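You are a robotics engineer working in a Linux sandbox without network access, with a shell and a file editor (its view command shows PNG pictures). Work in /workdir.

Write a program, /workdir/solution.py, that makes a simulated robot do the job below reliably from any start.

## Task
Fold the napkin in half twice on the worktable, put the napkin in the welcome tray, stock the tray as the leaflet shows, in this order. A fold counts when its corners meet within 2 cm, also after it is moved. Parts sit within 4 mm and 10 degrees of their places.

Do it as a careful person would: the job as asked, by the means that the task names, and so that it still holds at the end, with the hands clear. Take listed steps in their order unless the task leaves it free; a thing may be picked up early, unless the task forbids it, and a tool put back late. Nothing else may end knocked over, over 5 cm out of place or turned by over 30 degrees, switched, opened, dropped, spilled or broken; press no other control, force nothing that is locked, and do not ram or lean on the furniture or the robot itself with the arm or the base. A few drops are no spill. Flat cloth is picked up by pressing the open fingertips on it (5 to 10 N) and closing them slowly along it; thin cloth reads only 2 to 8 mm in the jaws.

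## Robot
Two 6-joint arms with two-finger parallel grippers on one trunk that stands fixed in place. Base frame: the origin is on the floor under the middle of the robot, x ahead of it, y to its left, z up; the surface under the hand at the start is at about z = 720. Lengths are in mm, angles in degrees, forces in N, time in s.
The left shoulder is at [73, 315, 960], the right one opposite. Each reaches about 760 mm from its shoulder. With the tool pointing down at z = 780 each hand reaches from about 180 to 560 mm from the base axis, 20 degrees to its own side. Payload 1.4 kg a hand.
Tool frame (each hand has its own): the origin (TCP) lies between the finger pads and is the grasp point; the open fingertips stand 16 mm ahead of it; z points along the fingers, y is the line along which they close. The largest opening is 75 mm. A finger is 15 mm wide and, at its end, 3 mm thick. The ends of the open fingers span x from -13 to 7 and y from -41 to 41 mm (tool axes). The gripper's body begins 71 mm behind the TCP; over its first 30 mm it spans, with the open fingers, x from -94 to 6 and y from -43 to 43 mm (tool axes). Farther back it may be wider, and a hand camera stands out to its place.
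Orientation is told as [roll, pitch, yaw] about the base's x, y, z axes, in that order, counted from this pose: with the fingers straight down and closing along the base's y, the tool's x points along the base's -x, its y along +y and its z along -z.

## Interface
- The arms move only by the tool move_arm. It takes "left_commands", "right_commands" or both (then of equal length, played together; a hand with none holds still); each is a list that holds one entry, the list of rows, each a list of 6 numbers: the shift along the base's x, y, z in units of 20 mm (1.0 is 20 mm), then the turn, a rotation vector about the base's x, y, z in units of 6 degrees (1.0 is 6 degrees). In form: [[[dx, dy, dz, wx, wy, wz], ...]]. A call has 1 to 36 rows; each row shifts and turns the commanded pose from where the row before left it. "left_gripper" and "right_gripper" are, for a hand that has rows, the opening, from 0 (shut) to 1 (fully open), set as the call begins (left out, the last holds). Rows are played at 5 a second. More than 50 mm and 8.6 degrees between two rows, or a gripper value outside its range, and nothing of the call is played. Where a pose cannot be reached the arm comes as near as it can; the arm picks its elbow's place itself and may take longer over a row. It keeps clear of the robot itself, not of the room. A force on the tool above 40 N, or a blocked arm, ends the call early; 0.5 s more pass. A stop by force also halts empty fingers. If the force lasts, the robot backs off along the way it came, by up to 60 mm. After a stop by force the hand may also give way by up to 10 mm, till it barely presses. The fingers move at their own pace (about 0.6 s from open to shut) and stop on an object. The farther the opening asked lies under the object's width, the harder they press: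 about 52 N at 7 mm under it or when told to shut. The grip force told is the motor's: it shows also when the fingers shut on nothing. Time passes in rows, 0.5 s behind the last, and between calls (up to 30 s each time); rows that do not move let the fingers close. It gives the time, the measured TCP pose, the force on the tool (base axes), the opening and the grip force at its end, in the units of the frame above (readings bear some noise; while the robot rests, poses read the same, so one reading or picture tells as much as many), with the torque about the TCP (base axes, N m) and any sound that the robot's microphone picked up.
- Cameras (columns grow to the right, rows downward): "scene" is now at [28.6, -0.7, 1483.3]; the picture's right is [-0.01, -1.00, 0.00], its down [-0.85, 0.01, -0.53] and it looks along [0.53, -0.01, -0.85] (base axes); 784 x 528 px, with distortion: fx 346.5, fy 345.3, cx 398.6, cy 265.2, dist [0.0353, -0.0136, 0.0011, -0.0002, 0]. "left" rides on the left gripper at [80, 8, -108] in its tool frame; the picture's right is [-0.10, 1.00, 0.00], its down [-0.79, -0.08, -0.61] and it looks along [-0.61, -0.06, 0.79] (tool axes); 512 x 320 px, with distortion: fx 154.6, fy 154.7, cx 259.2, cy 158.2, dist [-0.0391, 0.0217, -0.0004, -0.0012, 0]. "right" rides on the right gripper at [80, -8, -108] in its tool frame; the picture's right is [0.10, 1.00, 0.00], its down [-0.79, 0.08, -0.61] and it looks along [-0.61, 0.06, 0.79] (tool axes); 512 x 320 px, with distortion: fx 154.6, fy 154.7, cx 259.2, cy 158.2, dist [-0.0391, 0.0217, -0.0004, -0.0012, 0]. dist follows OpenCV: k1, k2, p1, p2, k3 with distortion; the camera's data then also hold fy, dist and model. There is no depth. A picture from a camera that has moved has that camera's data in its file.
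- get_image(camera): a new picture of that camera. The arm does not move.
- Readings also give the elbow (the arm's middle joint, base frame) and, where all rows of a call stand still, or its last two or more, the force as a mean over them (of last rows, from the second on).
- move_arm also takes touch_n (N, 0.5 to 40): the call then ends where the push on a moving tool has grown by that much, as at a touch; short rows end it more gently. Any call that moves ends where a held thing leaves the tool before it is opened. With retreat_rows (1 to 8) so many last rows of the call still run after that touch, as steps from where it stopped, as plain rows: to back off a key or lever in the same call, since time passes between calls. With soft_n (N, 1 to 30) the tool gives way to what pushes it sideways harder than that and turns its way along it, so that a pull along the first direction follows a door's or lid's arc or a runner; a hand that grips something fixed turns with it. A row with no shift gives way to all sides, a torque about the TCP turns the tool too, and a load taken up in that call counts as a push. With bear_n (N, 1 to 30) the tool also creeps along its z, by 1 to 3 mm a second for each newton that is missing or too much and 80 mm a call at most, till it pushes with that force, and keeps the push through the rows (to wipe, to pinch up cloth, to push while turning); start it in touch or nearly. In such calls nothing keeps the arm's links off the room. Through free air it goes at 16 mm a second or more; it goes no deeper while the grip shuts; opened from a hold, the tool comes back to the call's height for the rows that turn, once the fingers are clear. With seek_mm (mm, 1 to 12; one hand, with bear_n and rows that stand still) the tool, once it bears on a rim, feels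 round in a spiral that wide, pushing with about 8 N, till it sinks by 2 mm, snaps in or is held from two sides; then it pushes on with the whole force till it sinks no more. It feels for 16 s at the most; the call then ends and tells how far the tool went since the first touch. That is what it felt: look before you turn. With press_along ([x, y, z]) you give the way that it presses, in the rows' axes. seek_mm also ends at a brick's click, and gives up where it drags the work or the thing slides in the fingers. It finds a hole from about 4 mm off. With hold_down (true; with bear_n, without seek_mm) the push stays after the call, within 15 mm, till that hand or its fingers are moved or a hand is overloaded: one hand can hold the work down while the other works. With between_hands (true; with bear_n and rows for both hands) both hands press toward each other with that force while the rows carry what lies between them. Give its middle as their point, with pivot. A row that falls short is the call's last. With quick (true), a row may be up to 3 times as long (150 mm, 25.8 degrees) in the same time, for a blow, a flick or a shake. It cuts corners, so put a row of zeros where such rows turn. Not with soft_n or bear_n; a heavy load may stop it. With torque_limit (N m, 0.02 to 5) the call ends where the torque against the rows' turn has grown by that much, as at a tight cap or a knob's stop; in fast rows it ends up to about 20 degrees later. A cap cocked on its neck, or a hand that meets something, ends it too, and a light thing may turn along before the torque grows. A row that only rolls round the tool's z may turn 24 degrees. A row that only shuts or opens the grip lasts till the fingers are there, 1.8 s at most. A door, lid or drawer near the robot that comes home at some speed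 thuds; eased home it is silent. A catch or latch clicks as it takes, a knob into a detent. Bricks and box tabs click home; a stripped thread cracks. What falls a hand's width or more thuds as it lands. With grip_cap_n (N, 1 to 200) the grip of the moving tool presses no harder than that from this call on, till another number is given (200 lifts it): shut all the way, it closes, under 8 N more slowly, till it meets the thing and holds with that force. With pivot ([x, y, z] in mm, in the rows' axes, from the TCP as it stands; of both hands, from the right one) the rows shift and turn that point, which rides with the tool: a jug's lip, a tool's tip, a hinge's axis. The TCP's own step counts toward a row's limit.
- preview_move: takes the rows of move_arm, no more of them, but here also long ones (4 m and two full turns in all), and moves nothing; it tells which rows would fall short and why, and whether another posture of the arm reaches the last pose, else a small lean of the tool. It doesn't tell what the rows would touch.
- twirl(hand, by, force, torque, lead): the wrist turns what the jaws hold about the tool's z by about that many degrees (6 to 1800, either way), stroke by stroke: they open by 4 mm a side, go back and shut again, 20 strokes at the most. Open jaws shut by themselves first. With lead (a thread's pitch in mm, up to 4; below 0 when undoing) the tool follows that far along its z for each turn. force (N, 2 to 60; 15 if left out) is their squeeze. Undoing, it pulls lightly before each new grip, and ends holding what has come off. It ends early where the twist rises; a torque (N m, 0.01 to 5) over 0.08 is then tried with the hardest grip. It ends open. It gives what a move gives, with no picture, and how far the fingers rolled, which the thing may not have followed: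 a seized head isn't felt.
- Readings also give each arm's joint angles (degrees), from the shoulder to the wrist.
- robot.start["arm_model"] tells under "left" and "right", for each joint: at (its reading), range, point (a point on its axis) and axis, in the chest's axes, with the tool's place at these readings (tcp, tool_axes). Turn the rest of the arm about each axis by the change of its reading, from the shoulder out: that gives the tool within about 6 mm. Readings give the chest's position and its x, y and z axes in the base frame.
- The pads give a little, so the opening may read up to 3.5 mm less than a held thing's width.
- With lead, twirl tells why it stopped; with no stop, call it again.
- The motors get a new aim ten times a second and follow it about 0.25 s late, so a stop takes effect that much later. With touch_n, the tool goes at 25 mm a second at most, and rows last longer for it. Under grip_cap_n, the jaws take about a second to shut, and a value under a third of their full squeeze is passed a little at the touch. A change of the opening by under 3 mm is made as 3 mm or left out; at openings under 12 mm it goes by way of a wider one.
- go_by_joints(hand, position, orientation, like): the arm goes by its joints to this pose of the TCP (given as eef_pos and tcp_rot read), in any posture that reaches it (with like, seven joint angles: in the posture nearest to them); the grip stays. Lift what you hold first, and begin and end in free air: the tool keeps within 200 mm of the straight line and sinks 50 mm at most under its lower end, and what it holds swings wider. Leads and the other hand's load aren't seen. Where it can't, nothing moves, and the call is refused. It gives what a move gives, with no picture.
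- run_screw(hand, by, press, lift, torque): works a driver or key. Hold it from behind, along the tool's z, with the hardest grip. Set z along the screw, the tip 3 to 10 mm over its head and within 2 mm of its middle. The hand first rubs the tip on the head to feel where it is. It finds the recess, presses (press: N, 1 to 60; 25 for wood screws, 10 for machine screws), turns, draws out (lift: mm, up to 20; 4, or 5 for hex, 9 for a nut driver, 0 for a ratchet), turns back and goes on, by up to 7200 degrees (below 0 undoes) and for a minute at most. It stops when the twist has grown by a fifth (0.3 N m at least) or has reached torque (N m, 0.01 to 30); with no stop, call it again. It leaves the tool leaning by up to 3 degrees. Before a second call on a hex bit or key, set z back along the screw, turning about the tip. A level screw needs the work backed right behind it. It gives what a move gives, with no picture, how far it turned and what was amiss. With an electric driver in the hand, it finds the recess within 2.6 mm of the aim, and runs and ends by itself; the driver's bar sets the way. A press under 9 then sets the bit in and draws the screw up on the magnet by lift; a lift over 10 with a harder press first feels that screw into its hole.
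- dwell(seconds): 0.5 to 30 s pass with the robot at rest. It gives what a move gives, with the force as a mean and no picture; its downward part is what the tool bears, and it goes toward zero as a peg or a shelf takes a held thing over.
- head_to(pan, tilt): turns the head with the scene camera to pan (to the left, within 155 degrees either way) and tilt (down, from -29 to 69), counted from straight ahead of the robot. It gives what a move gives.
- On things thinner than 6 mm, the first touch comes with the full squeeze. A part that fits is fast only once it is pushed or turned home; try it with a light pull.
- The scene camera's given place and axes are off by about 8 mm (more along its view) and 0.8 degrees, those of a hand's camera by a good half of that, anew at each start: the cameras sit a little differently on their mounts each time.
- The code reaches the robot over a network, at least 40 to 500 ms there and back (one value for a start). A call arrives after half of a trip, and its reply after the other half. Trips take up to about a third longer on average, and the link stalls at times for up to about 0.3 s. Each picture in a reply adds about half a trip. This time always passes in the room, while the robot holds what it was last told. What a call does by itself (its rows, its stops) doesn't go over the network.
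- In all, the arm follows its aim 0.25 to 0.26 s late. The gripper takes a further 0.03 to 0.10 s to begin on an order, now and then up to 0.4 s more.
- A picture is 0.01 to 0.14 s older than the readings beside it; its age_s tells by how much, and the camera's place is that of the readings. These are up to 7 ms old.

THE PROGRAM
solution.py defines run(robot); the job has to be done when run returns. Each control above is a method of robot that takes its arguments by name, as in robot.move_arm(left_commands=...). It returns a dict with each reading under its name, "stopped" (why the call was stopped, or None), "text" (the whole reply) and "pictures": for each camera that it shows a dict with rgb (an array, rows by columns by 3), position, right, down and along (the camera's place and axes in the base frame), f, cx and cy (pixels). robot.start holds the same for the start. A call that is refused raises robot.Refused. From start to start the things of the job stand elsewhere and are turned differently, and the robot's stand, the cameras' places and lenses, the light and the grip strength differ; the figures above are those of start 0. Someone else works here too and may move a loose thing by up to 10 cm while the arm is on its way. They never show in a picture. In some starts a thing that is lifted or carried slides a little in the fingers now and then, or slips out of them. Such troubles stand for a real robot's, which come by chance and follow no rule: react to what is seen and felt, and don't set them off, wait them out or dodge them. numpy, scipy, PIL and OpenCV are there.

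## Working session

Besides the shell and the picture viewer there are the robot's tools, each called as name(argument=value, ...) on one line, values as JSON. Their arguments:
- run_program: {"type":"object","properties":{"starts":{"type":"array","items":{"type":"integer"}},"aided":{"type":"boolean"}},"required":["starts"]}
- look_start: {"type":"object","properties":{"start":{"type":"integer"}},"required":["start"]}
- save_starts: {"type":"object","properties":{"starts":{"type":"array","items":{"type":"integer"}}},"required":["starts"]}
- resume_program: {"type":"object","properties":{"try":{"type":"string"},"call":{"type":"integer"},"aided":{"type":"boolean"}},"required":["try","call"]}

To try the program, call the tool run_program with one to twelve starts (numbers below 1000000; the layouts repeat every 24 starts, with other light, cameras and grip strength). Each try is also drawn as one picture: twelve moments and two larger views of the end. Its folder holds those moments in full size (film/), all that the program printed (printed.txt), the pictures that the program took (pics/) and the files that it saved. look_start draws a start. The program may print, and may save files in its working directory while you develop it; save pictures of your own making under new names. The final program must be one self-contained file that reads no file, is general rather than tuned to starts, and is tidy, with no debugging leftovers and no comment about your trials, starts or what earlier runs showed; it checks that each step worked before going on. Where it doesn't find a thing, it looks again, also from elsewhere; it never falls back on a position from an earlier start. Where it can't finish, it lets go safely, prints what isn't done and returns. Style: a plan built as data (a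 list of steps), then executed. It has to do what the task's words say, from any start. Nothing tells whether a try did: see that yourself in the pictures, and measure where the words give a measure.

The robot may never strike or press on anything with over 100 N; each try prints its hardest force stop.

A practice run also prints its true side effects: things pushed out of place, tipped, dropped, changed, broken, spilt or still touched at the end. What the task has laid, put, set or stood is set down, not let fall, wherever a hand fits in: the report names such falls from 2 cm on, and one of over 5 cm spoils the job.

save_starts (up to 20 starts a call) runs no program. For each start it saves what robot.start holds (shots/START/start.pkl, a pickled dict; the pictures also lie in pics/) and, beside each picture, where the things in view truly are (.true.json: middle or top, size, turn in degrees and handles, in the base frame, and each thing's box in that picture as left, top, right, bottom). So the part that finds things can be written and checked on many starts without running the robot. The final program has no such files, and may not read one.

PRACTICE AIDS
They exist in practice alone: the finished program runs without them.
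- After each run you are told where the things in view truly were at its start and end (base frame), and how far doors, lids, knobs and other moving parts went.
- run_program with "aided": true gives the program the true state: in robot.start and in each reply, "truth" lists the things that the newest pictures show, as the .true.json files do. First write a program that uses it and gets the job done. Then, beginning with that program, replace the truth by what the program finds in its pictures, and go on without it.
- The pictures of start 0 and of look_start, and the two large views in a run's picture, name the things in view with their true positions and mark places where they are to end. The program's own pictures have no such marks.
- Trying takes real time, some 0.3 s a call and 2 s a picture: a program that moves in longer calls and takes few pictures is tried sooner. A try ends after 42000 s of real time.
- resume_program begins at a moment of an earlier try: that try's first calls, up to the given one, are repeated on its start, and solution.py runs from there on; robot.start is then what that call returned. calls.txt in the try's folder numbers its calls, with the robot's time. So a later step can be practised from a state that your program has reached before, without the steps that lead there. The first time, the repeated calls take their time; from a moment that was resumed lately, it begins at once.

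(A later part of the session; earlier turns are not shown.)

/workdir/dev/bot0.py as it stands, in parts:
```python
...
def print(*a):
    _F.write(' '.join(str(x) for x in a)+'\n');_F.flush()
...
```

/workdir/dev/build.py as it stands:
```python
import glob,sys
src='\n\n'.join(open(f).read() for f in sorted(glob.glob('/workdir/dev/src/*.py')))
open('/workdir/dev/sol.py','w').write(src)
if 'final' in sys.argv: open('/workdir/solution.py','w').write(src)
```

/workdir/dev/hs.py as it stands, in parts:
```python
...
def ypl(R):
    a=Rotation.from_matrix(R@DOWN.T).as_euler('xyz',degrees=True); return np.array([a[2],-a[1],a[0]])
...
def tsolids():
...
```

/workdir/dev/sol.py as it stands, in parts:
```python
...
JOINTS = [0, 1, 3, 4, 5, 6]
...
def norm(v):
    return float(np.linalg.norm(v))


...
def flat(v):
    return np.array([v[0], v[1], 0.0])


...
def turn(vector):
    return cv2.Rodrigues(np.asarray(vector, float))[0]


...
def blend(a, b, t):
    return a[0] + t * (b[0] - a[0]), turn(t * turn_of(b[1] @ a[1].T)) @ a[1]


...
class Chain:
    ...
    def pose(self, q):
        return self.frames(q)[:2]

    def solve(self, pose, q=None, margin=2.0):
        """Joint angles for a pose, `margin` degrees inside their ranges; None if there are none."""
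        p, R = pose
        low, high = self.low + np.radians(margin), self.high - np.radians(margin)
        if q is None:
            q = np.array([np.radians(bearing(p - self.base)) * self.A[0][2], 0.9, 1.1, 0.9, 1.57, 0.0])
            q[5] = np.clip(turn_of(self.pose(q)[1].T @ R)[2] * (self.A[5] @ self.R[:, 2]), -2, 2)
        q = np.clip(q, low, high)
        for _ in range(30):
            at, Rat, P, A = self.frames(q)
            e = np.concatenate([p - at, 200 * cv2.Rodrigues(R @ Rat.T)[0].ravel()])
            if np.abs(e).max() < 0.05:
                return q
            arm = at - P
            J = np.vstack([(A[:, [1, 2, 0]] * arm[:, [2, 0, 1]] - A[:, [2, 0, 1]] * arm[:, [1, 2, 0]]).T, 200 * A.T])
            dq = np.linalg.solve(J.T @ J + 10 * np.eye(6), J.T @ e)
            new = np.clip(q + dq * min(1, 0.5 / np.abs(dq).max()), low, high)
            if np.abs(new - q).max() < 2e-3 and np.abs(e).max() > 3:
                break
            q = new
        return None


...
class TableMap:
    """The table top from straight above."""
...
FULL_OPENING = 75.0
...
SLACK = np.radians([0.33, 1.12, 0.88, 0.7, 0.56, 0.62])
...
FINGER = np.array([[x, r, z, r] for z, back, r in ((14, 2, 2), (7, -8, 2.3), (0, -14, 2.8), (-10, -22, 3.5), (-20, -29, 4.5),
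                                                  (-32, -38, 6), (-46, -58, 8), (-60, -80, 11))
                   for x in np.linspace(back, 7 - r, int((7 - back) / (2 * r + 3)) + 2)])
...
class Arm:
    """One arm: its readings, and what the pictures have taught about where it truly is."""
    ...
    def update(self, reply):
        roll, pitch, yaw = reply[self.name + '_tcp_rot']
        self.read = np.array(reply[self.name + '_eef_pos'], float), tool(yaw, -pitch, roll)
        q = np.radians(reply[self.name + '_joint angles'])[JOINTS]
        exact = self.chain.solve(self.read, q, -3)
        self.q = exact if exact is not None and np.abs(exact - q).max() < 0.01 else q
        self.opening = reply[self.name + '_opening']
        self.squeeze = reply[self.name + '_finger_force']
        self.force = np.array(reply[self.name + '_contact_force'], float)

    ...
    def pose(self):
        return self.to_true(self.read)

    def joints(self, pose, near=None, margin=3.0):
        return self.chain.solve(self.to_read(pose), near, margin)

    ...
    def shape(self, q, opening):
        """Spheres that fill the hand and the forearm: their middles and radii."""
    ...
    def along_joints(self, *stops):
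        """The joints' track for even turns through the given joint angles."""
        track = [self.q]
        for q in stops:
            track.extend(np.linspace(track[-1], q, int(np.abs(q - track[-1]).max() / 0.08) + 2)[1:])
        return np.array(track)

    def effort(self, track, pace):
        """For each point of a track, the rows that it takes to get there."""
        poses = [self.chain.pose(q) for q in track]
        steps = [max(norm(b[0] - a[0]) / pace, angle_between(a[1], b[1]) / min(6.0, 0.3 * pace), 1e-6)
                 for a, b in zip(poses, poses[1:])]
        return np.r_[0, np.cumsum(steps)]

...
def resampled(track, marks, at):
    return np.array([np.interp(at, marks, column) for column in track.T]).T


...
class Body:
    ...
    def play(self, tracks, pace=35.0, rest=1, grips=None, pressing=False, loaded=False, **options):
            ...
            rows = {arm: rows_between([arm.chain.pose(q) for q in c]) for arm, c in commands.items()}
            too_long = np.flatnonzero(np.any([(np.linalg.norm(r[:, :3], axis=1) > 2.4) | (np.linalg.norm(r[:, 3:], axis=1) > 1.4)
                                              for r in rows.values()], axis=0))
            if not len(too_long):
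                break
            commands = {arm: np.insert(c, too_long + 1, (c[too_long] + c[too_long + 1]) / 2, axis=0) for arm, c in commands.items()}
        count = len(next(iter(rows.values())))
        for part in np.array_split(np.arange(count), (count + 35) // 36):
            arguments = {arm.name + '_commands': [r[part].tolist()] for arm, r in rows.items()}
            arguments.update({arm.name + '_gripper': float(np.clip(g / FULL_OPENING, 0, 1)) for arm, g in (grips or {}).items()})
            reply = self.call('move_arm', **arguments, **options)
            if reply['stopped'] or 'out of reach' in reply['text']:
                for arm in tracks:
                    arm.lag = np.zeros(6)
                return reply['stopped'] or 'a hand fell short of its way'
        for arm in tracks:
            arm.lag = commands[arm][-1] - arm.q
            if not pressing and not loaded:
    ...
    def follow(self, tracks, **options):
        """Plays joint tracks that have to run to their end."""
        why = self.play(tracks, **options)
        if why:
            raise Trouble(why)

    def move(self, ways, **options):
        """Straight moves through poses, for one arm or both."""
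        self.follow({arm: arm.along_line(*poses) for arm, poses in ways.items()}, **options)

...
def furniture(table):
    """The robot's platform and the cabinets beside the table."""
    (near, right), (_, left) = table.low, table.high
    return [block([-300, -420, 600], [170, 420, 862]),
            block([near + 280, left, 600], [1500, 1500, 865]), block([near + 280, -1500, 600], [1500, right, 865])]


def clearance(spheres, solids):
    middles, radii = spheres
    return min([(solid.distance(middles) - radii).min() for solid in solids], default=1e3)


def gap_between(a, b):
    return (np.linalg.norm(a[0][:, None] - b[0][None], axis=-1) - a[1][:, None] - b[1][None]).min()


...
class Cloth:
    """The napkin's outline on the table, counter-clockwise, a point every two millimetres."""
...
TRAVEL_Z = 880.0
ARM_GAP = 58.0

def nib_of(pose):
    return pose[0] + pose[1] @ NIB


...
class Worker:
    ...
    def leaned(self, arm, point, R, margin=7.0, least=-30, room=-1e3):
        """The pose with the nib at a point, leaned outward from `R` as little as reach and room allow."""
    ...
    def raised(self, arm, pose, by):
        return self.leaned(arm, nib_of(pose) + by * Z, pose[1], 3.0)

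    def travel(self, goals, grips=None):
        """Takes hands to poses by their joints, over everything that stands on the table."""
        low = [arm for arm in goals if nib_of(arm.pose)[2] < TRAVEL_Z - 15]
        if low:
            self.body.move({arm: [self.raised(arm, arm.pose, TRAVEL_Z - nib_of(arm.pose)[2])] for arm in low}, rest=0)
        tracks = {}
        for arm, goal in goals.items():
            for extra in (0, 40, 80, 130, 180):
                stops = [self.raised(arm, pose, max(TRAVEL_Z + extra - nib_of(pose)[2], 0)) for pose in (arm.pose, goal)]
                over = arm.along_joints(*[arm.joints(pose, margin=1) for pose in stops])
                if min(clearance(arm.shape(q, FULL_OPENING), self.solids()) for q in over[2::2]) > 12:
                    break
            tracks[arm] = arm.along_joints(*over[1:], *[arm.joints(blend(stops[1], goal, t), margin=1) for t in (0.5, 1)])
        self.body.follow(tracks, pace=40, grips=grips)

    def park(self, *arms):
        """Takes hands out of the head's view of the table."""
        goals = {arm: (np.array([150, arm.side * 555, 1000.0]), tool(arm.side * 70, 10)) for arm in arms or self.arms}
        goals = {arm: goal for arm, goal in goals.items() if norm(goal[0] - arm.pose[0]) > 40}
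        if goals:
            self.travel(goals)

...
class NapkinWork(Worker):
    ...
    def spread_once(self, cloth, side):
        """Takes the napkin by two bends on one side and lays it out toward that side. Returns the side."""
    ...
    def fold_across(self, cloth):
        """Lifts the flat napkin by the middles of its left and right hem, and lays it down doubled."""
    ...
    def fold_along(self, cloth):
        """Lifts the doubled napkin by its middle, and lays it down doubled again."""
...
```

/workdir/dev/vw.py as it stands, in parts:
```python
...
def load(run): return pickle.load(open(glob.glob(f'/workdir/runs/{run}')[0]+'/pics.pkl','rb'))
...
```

run_program(starts=[0], aided=true)

```text
start 0: the program ran to its end; ended at 79 s after 531 calls; force stops 0; side effects: none; picture: runs/015_start0/film.png
truly, at the start (base frame, mm): napkin middle [457.0, 40.0, 742.0], its own corners [[462.0, 38.0, 720.0], [503.0, -40.0, 725.0], [401.0, 6.0, 721.0], [464.0, 132.0, 721.0]], 20% lying open; worktable top [660.0, -5.0, 720.0], turned -90.0 degrees; welcome tray top [536.0, -276.0, 726.0], turned 166.0 degrees; welcome tray middle [521.0, -337.0, 734.0], turned 166.0 degrees; schnapps flask middle [333.0, 363.0, 790.0], turned -149.0 degrees; cranberry jam jar middle [661.0, 262.0, 740.0], turned -86.0 degrees; apricot jam jar middle [267.0, 301.0, 740.0], turned 87.0 degrees; little honey jar middle [602.0, 360.0, 753.0], turned -122.0 degrees; pewter cup middle [539.0, 404.0, 751.0], turned 52.0 degrees; pewter cup middle [424.0, 365.0, 751.0], turned -92.0 degrees; souvenir cow bell middle [422.0, 285.0, 757.0], turned -92.0 degrees; wooden heart middle [410.0, 481.0, 730.0], turned 179.0 degrees; pantry board middle [463.0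, 324.0, 724.0], turned -92.0 degrees
truly, at the end (base frame, mm): napkin middle [457.0, 40.0, 742.0], its own corners [[462.0, 38.0, 720.0], [503.0, -40.0, 725.0], [401.0, 6.0, 721.0], [464.0, 132.0, 721.0]], 20% lying open; worktable top [660.0, -5.0, 720.0], turned -90.0 degrees; welcome tray top [536.0, -276.0, 726.0], turned 166.0 degrees; welcome tray middle [521.0, -337.0, 734.0], turned 166.0 degrees; schnapps flask middle [333.0, 363.0, 790.0], turned -149.0 degrees; cranberry jam jar middle [661.0, 262.0, 740.0], turned -86.0 degrees; apricot jam jar middle [267.0, 301.0, 740.0], turned 87.0 degrees; little honey jar middle [602.0, 360.0, 753.0], turned -122.0 degrees; pewter cup middle [539.0, 404.0, 751.0], turned 52.0 degrees; pewter cup middle [424.0, 365.0, 751.0], turned -92.0 degrees; souvenir cow bell middle [422.0, 285.0, 757.0], turned -92.0 degrees; wooden heart middle [410.0, 481.0, 730.0], turned 179.0 degrees; pantry board middle [463.0, 324.0, 724.0], turned -92.0 degrees
```

```bash
cd /workdir; python - <<'E'
import pickle
o=pickle.load(open('runs/015_start0/prev.pkl','rb'))
for p,t in o[:3]: print(t[:700],'\n--')
o=pickle.load(open('runs/015_start0/prev2.pkl','rb'))
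for p,t in o[:3]: print(t[:400],'\n--')
E
```

```text
every row is in reach 
--
every row is in reach 
--
right hand would fall short: row 30 (row 30: the arm would meet the other arm; short by 5.0 mm and 0.0 degrees; another posture of the arm reaches the last pose) 
--
left hand would fall short: row 33 (row 33: the arm would meet the robot's body; short by 4.0 mm and 0.0 degrees; no clear posture reaches the last pose from here; it does with the tool turned by [14.0, -2.0, 3.0] degrees about the base axes) 
--
left hand would fall short: row 30, 31, 32, 33 (row 30: the arm would meet the robot's body; short by 4.0 mm and 0.0 degrees; no clear posture reaches the last pose from here) 
--
every row is in reach 
--
```

```bash
cd /workdir/dev; cat > t14.py <<'E'
from vw import *
import re
st=pickle.load(open('/workdir/shots/0/start.pkl','rb')); A=[Arm('left',st),Arm('right',st)]
o=pickle.load(open('../runs/015_start0/prev.pkl','rb'))
nf=2*len(FINGER); names=['finger']*nf+['body']*9+['neck','m1','m2','wrist','rod','rod','cam']+['fore']*7
rows=[];free=[]
for P,t in o:
    m=re.findall(r'\(row (\d+): the arm would meet the other',t)
    k=min(map(int,m))-1 if m else None
    if k==0 or (k is None and 'every' not in t): continue
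    i=32 if k is None else k
    S=[a.shape(a.joints(p[i],margin=0),75) for a,p in zip(A,P)]
    D=np.linalg.norm(S[0][0][:,None]-S[1][0][None],axis=-1)-S[0][1][:,None]-S[1][1][None]; j=np.unravel_index(D.argmin(),D.shape)
    (rows if k else free).append((tuple(sorted([names[j[0]],names[j[1]]])),round(D.min())))
from collections import defaultdict
d=defaultdict(list)
for n,g in rows: d[n].append(g)
for n in sorted(d): print(n,len(d[n]),np.percentile(d[n],[0,25,50,75,100]).round())
print('free',len(free),np.percentile([g for _,g in free],[0,10,50]))
o=pickle.load(open('../runs/015_start0/prev2.pkl','rb')); a=A[0]; R=[]
for P,t in o:
    m=re.findall(r'\(row (\d+): the arm would meet the robot',t)
    if m:
        k=int(m[0])-1; c,r=a.shape(a.joints(P[k],margin=0),75); i=(c[:-7,0]-r[:-7]).argmin(); R.append((names[i],*(c[i]-[r[i],0,0]).round(),*nib_of(P[k]).round()))
print(len(R))
for r in sorted(R,key=lambda r:-r[1])[:28]: print(r[0],np.array(r[1:]).astype(int),end=';')
E
python t14.py
```

```text
('body', 'body') 13 [-26. -22. -20.  -5.   1.]
('body', 'cam') 4 [-25. -20. -18. -16. -11.]
('body', 'finger') 21 [-24. -19. -18. -12.   1.]
('body', 'neck') 3 [-25. -24. -24. -22. -20.]
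('cam', 'cam') 2 [-20. -18. -16. -15. -13.]
('cam', 'finger') 1 [11. 11. 11. 11. 11.]
('cam', 'neck') 2 [-36. -34. -32. -29. -27.]
('cam', 'rod') 2 [-27. -26. -24. -22. -21.]
('finger', 'finger') 25 [-18. -14. -11.  -1.  10.]
('fore', 'fore') 1 [-61. -61. -61. -61. -61.]
('m1', 'm1') 5 [-70. -69. -56.  -1.   0.]
('m1', 'm2') 2 [-33. -32. -32. -31. -30.]
('neck', 'rod') 1 [-16. -16. -16. -16. -16.]
free 176 [-82.  -67.5 -33.5]
46
cam [107 293 967 242 235 880];cam [104 260 938 249 188 880];cam [102 270 932 249 196 880];cam [101 318 929 255 256 880];cam [100 284 984 218 224 880];cam [ 93 281 991 199 217 880];cam [ 88 241 930 230 158 880];wrist [  80  231 1087  205  207  880];wrist [  80  282 1062  236  215  880];cam [ 74 233 985 205 204 880];cam [ 71 235 979 168 144 880];cam [ 64 334 991 161 260 880];wrist [  64  229 1097  161  244  880];wrist [  61  278 1062  224  225  880];wrist [  57  204 1077  192  150  880];wrist [  56  192 1097  149  215  880];cam [ 49 209 996 168 236 880];wrist [  47  190 1099  130  215  880];cam [  45  255 1018  174  160  960];wrist [  41  263 1059  211  214  880];wrist [  41  247 1062  205  195  880];wrist [  40  199 1075  180  145  880];wrist [  40  195 1076  186  163  880];wrist [  39  265 1040  236  232  880];cam [ 37 101 989 168  94 880];wrist [  37  237 1075  186  208  880];wrist [  35  227 1153  180  173  960];wrist [  34  207 1176  130  230  960];
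```

```bash
cd /workdir/dev; grep -A1 TROUBLE ../runs/013_start69/log.txt | cut -c1-260 | tail -9; grep -A1 TROUBLE ../runs/013_start45/log.txt| cut -c1-200; grep -B3 TROUBLE ../runs/013_start45/log.txt | grep '!'; grep grips ../runs/013_start69/log.txt | tail -2; python - <<'E'
from vw import *
st=pickle.load(open('/workdir/shots/21/start.pkl','rb')); A=[Arm('left',st),Arm('right',st)]
import re
t=open('../runs/013_start69/log.txt').read()
nf=2*len(FINGER); names=['finger']*nf+['body']*9+['neck','m1','m2','wrist','rod','rod','cam']+['fore']*7
for m in re.findall(r'TROUBLE.*?\[\[(.*?)\]\n \[(.*?)\]\]',t)[1:]:
    q=[np.radians([float(x) for x in r.split()]) for r in m]; S=[a.shape(k,55) for a,k in zip(A,q)]
    D=np.linalg.norm(S[0][0][:,None]-S[1][0][None],axis=-1)-S[0][1][:,None]-S[1][1][None]; j=np.unravel_index(D.argmin(),D.shape)
    print(names[j[0]],names[j[1]],D.min().round(),[a.chain.pose(k)[0].round() for a,k in zip(A,q)])
E
```

```text
--
[69 171s 308r] TROUBLE stopped in row 17 (left hand): the arm was blocked (arm near the other arm); the commanded pose is now the measured one [55.4, 55.3] 39.93827152197588 [[ 28.2  18.2 105.6  57.2  87.4  22.4]
 [ 48.5  25.5  90.3  63.9  88.1 -66.8]]
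--
[76 192s 327r] TROUBLE a hand fell short of its way [55.4, 55.3] 23.126318597235866 [[ 28.8  18.  105.3  57.   87.5  18.5]
 [ 51.6  26.2  88.8  64.4  88.  -68.3]]
--
[83 213s 350r] TROUBLE a hand fell short of its way [55.4, 55.3] 29.991237799236195 [[ 28.9  18.2 106.1  56.4  87.7  20.6]
 [ 50.3  25.5  90.   63.3  88.3 -67.5]]
[25 57s 128r] TROUBLE a hand fell short of its way [1.3, 2.2] 43.73869316437971 [[19.4 34.5 40.1 69.2 89.1 -9.9]
 [31.7 47.5 20.6 66.6 89.1  0.6]]
[25 57s 128r]    ! right hand out of reach, approached as far as the arm can: row 18 (row 18: the arm can't take that pose from this posture; short by 4.0 mm and 1.0 degrees)
[81 204s 341r] grips [(array([313., 138., 720.]), array([-6.3, -0. ,  0. ])), (array([290.,   1., 720.]), array([131.8,  -0. ,   0. ]))]
[88 225s 362r] grips [(array([313., 138., 720.]), array([-6., -0.,  0.])), (array([290.,   1., 720.]), array([131.8,  -0. ,   0. ]))]
body finger 32.0 [array([309., 143., 875.]), array([315., -28., 908.])]
finger finger 57.0 [array([314., 146., 895.]), array([340., -60., 909.])]
finger finger 42.0 [array([309., 140., 889.]), array([331., -47., 906.])]
finger finger 45.0 [array([308., 139., 886.]), array([328., -50., 904.])]
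finger finger 28.0 [array([309., 139., 888.]), array([317., -31., 906.])]
finger finger 35.0 [array([307., 138., 883.]), array([323., -39., 905.])]
```

```bash
cd /workdir/dev
cat > mock.py <<'E'
"""offline kinematic stand-in for the robot"""
import sys,json,pickle; sys.path.insert(0,'/workdir/dev')
import sol
from sol import *
import hs
class Mock:
    class Refused(Exception): pass
    def __init__(s,n):
        s.start=pickle.load(open(f'/workdir/shots/{n%24}/start.pkl','rb')); s.arms={k:Arm(k,s.start) for k in('left','right')}
        s.cmd={k:a.read for k,a in s.arms.items()}; s.qc={k:a.q.copy() for k,a in s.arms.items()}; s.open={k:75. for k in s.arms}
        s.t=0; s.solids=lambda:[]; s.held=1.5; s.reset()
    def reset(s): s.gap=s.room=1e3; s.j3=1e3; s.short=0
    def reply(s,text=''):
        r=dict(stopped=None,text=text,time_s=s.t)
        for k,a in s.arms.items():
            p,R=a.chain.pose(a.q); y=hs.ypl(R); q=np.zeros(7); q[JOINTS]=np.degrees(a.q)
            r.update({k+'_eef_pos':p,k+'_tcp_rot':[y[2],-y[1],y[0]],k+'_joint angles':q,k+'_opening':s.open[k],k+'_finger_force':0,k+'_contact_force':[0,0,0]})
        return r
    def head_to(s,**k): return s.reply()
    def dwell(s,**k): return s.reply()
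    def move_arm(s,**k):
        text=''; n=max(len(k.get(a+'_commands',[[]])[0]) for a in s.arms); assert 1<=n<=36; s.t+=n/5+.8
        for h in s.arms:
            if h+'_gripper' in k: s.open[h]=k[h+'_gripper']*75 or s.held
        for i in range(n):
            for h,a in s.arms.items():
                if h+'_commands' not in k: continue
                r=np.array(k[h+'_commands'][0][i]); assert norm(r[:3])<=2.5 and norm(r[3:])<=8.6/6,r
                c=s.cmd[h]=s.cmd[h][0]+20*r[:3],turn(np.radians(6*r[3:]))@s.cmd[h][1]; q=a.chain.solve(c,s.qc[h],0)
                if q is None: text='out of reach'; s.short+=1; s.cmd[h]=a.chain.pose(s.qc[h]); continue
                s.qc[h]=q; a.q=np.clip(a.q,q-SLACK,q+SLACK); s.j3=min(s.j3,np.degrees(q[2]))
            S=[a.shape(a.q,s.open[h]) for h,a in s.arms.items()]; s.gap=min(s.gap,gap_between(*S)); s.room=min([s.room]+[clearance(x,s.solids()) for x in S])
        return s.reply(text)
    def report(s):
        r=f'gap {s.gap:.0f} room {s.room:.0f} j3 {s.j3:.0f} short {s.short} t {s.t:.0f}'; s.reset(); return r
def true_things(n):
    T=json.load(open(f'/workdir/shots/{n%24}/pics/000_scene.true.json')); return T if isinstance(T,list) else T['things']
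def worker(cls,n,all_=None):
    hs.log=lambda *a:None
    m=Mock(n); hs.STATE['all']=T=all_ or true_things(n)
    class W(cls):
        def solids(s): return furniture(s.table)+hs.tsolids()
        def look(s,arm): pass
    w=W(m); w.table=TableMap(np.array([t for t in T if t['name']=='worktable'][0]['top'][:2])); m.solids=w.solids
    w.covered=np.zeros_like(w.table.known); return w,m
E
python - <<'E'
p='src/k_hands.py'; s=open(p).read()
s=s.replace("ARM_GAP = 58.0","ARM_GAP = 26.0")
a=s.index("    def travel("); b=s.index("    def park(")
s=s[:a]+'''    def tracks_apart(self, tracks):
        """Whether the arms keep clear of each other when they follow these tracks together."""
        shapes = []
        for arm in self.arms:
            track = tracks.get(arm, np.array([arm.q, arm.q]))
            marks = arm.effort(track, 40)
            shapes.append([arm.shape(q, arm.opening) for q in resampled(track, marks, np.linspace(0, marks[-1], 16))])
        gaps = [gap_between(*two) for two in zip(*shapes)]
        return min(gaps) > min(ARM_GAP, gaps[0], gaps[-1]) - 6

    def way_over(self, arm, goal, aside):
        """A joint track to a pose, over everything that stands on the table, that comes in from `aside` mm to the arm's side."""
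        ends = [arm.pose, goal] + [self.leaned(arm, nib_of(goal) + aside * arm.side * Y, goal[1], 3.0)] * (aside > 0)
        for extra in (0, 40, 80, 130, 180):
            start, end, *beside = [self.raised(arm, pose, max(TRAVEL_Z + extra - nib_of(pose)[2], 0)) for pose in ends]
            over = arm.along_joints(*[arm.joints(pose, margin=1) for pose in (start, *beside, end)])
            if min(clearance(arm.shape(q, FULL_OPENING), self.solids()) for q in over[min(2, len(over) - 1)::2]) > 12:
                break
        down = [arm.joints(blend(end, goal, t), margin=1) for t in (0.5, 1)]
        return arm.along_joints(*over[1:], *[q for q in down if q is not None])

    def travel(self, goals, grips=None):
        """Takes hands to poses by their joints."""
        low = [arm for arm in goals if nib_of(arm.pose)[2] < TRAVEL_Z - 15]
        if low:
            self.body.move({arm: [self.raised(arm, arm.pose, TRAVEL_Z - nib_of(arm.pose)[2])] for arm in low}, rest=0)
        for aside in (0, 80, 160):
            tracks = {arm: self.way_over(arm, goal, aside) for arm, goal in goals.items()}
            if self.tracks_apart(tracks):
                return self.body.follow(tracks, pace=40, grips=grips)
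        self.body.move({arm: [self.leaned(arm, nib_of(arm.pose) + 120 * arm.side * Y, arm.pose[1], 3.0)] for arm in self.arms})
        self.body.follow({arm: self.way_over(arm, goal, 160) for arm, goal in goals.items()}, pace=40, grips=grips)

'''+s[b:]
open(p,'w').write(s)
p='src/a_geometry.py'; s=open(p).read()
s=s.replace("""        low, high = self.low + np.radians(margin), self.high - np.radians(margin)
""","""        low, high = self.low + np.radians(margin), self.high - np.radians(margin)
        low[2] += np.radians(max(2 * margin, 0))
""").replace('''`margin` degrees inside their ranges; None''','''`margin` degrees inside their ranges (the elbow thrice that); None''')
open(p,'w').write(s)
E
python build.py; cat > t15.py <<'E'
from mock import *
from vw import load
import time
np.set_printoptions(precision=0,suppress=True,linewidth=200)
src=[p for r in ('013_start45','013_start93','013_start21') for p in load(r) if 'cloth' in p]
sel=[src[i] for i in (0,2,6,11,12)]+src[-1:]
def job(n):
    w,m=worker(NapkinWork,n); N=np.array([*w.table.low+[197,660],720]); out=[]
    P=w.table.points; w.free=(P[...,0]<N[0]+165)&(abs(P[...,1]-N[1])<190)
    w.park()
    def cloth(p): return Cloth(p['cloth'].outline+flat(N-[457,90,0]),None)
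    sq=np.concatenate([np.linspace(a,b,144,endpoint=False) for a,b in zip(*[np.roll([[-1,-1,0],[1,-1,0],[1,1,0],[-1,1,0]],k,0) for k in(0,-1)])])*144
    flatc=Cloth(sq@turn(.05*Z)+N+[-15,-N[1]/3,0],None); half=Cloth(sq*[.5,1,1]+N+[-15,-N[1]/3,0],None)
    jobs=[(f'c{i}{s:+}',lambda p=p,s=s:w.spread_once(cloth(p),s)) for i,p in enumerate(sel) for s in((1,) if i in(0,3) else (1,-1))]
    jobs+=[('flat+',lambda:w.spread_once(flatc,1)),('flat-',lambda:w.spread_once(flatc,-1)),('f1',lambda:w.fold_across(flatc)),('f2',lambda:w.fold_along(half))]
    for name,f in jobs:
        plan=[]; sol.HOOK=lambda tag,p=None: p and plan.append([(round(x.yaw),x.lean) for x in p.values()]); t=time.time(); m.reset()
        try: r=f(); w.park()
        except Trouble as e: r='TROUBLE '+str(e); w.park()
        bad=m.gap<15 or m.room<4 or m.short or isinstance(r,str)
        if bad or '-v' in sys.argv: out.append(f'{n} {name} {r} {plan} {m.report()} cpu {time.time()-t:.0f}')
    return '\n'.join(out)
from multiprocessing import Pool
print('\n'.join(Pool(8).map(job,[int(a) for a in sys.argv[1:] if a!='-v'])))
E
nproc; time OMP_NUM_THREADS=1 python t15.py 0 2 7 14 8
```

```text
2multiprocessing.pool.RemoteTraceback: 
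"""
Traceback (most recent call last):
  File "/workdir/dev/t15.py", line 18, in job
    try: r=f(); w.park()
           ~^^
  File "/workdir/dev/t15.py", line 14, in <lambda>
    jobs=[(f'c{i}{s:+}',lambda p=p,s=s:w.spread_once(cloth(p),s)) for i,p in enumerate(sel) for s in((1,) if i in(0,3) else (1,-1))]
                                       ~~~~~~~~~~~~~^^^^^^^^^^^^
  File "/workdir/dev/sol.py", line 1103, in spread_once
    self.hang_and_lay(pinches, 50, place + side * (NAPKIN / 2 - 8) * X, side * X, NAPKIN - GATHERED, NAPKIN - 5, 65)
    ~~~~~~~~~~~~~~~~~^^^^^^^^^^^^^^^^^^^^^^^^^^^^^^^^^^^^^^^^^^^^^^^^^^^^^^^^^^^^^^^^^^^^^^^^^^^^^^^^^^^^^^^^^^^^^^^
  File "/workdir/dev/sol.py", line 1073, in hang_and_lay
    self.let_go(pinches)
    ~~~~~~~~~~~^^^^^^^^^
  File "/workdir/dev/sol.py", line 1027, in let_go
    self.body.move({arm: [self.raised(arm, arm.pose, 60)] for arm in arms}, pace=20, rest=0)
    ~~~~~~~~~~~~~~^^^^^^^^^^^^^^^^^^^^^^^^^^^^^^^^^^^^^^^^^^^^^^^^^^^^^^^^^^^^^^^^^^^^^^^^^^
  File "/workdir/dev/sol.py", line 651, in move
    self.follow({arm: arm.along_line(*poses) for arm, poses in ways.items()}, **options)
    ~~~~~~~~~~~^^^^^^^^^^^^^^^^^^^^^^^^^^^^^^^^^^^^^^^^^^^^^^^^^^^^^^^^^^^^^^^^^^^^^^^^^
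  File "/workdir/dev/sol.py", line 647, in follow
    raise Trouble(why)
sol.Trouble: a hand fell short of its way

During handling of the above exception, another exception occurred:

Traceback (most recent call last):
  File "/workdir/dev/t15.py", line 19, in job
    except Trouble as e: r='TROUBLE '+str(e); w.park()
                                              ~~~~~~^^
  File "/workdir/dev/sol.py", line 916, in park
    self.travel(goals)
    ~~~~~~~~~~~^^^^^^^
  File "/workdir/dev/sol.py", line 903, in travel
    self.body.move({arm: [self.raised(arm, arm.pose, TRAVEL_Z - nib_of(arm.pose)[2])] for arm in low}, rest=0)
    ~~~~~~~~~~~~~~^^^^^^^^^^^^^^^^^^^^^^^^^^^^^^^^^^^^^^^^^^^^^^^^^^^^^^^^^^^^^^^^^^^^^^^^^^^^^^^^^^^^^^^^^^^^
  File "/workdir/dev/sol.py", line 651, in move
    self.follow({arm: arm.along_line(*poses) for arm, poses in ways.items()}, **options)
    ~~~~~~~~~~~^^^^^^^^^^^^^^^^^^^^^^^^^^^^^^^^^^^^^^^^^^^^^^^^^^^^^^^^^^^^^^^^^^^^^^^^^
  File "/workdir/dev/sol.py", line 647, in follow
    raise Trouble(why)
sol.Trouble: a hand fell short of its way
"""

The above exception was the direct cause of the following exception:

Traceback (most recent call last):
  File "/workdir/dev/t15.py", line 24, in <module>
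    print('\n'.join(Pool(8).map(job,[int(a) for a in sys.argv[1:] if a!='-v'])))
                    ~~~~~~~~~~~^^^^^^^^^^^^^^^^^^^^^^^^^^^^^^^^^^^^^^^^^^^^^^^
sol.Trouble: a hand fell short of its way

real	0m32.597s
user	1m3.052s
sys	0m0.182s
```

```bash
cd /workdir/dev; sed -i "s/if q is None: text='out of reach'; s.short+=1;/if q is None: text='out of reach'; s.short+=1; s.short==1 and print('SHORT',h,i,n,np.degrees(s.qc[h]).round(),c[0].round(),hs.ypl(c[1]).round());/" mock.py; sed -i "s/r='TROUBLE '+str(e); w.park()/r='TROUBLE '+str(e); out.append(f'{n} {name} {r} {plan} {m.report()}'); w2,m=worker(NapkinWork,n); w2.free=w.free; w=w2; w.park(); continue/; s/Pool(8)/Pool(2)/" t15.py; time OMP_NUM_THREADS=1 python t15.py 0 7 2>&1 | cut -c1-200
```

```text
0 c0+1 TROUBLE the hands would meet [[(-90, 30), (117, 30)]] gap 1000 room 1000 j3 1000 short 0 t 5
0 c1+1 1 [[(43, 0), (-60, 0)]] gap 84 room -17 j3 24 short 0 t 44 cpu 1
0 c1-1 -1 [[(-68, 0), (-60, 0)]] gap 93 room -17 j3 38 short 0 t 86 cpu 1
0 c5+1 TROUBLE the napkin offers no two places to take it by [] gap 1000 room 1000 j3 1000 short 0 t 294
0 c5-1 TROUBLE the napkin offers no two places to take it by [] gap 1000 room 1000 j3 1000 short 0 t 5
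7 c0+1 TROUBLE the hands would meet [[(-90, 25), (97, 30)]] gap 1000 room 1000 j3 1000 short 0 t 4
7 c1+1 TROUBLE the left hand cannot reach [628.  54. 725.] [[(33, 30), (-50, 0)]] gap 92 room 23 j3 26 short 0 t 37
7 c1-1 TROUBLE the left hand cannot reach [356.  52. 725.] [[(-68, 0), (-50, 0)]] gap 1000 room 1000 j3 1000 short 0 t 4
7 c2+1 TROUBLE the left hand cannot reach [628.  56. 725.] [[(44, 30), (-40, 10)]] gap 75 room 23 j3 26 short 0 t 37
7 c2-1 TROUBLE the left hand cannot reach [356.  52. 725.] [[(44, 30), (55, 0)]] gap 1000 room 1000 j3 1000 short 0 t 4
7 c3+1 1 [[(-51, 0), (-21, 0)]] gap 78 room -7 j3 34 short 0 t 46 cpu 1
7 c4+1 TROUBLE the left hand cannot reach [628.  56. 725.] [[(44, 20), (-41, 5)]] gap 71 room 2 j3 27 short 0 t 81
7 c4-1 TROUBLE the left hand cannot reach [356.  52. 725.] [[(44, 20), (48, 0)]] gap 1000 room 1000 j3 1000 short 0 t 4
7 c5+1 TROUBLE the napkin offers no two places to take it by [] gap 1000 room 1000 j3 1000 short 0 t 4
7 c5-1 TROUBLE the napkin offers no two places to take it by [] gap 1000 room 1000 j3 1000 short 0 t 4
7 flat+ TROUBLE the left hand cannot reach [628.  55. 725.] [[(22, 45), (-48, 25)]] gap 70 room 9 j3 31 short 0 t 35
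7 flat- TROUBLE the left hand cannot reach [356.  52. 725.] [[(22, 45), (42, 0)]] gap 1000 room 1000 j3 1000 short 0 t 4
real	0m14.725s
user	0m27.407s
sys	0m0.155s
```

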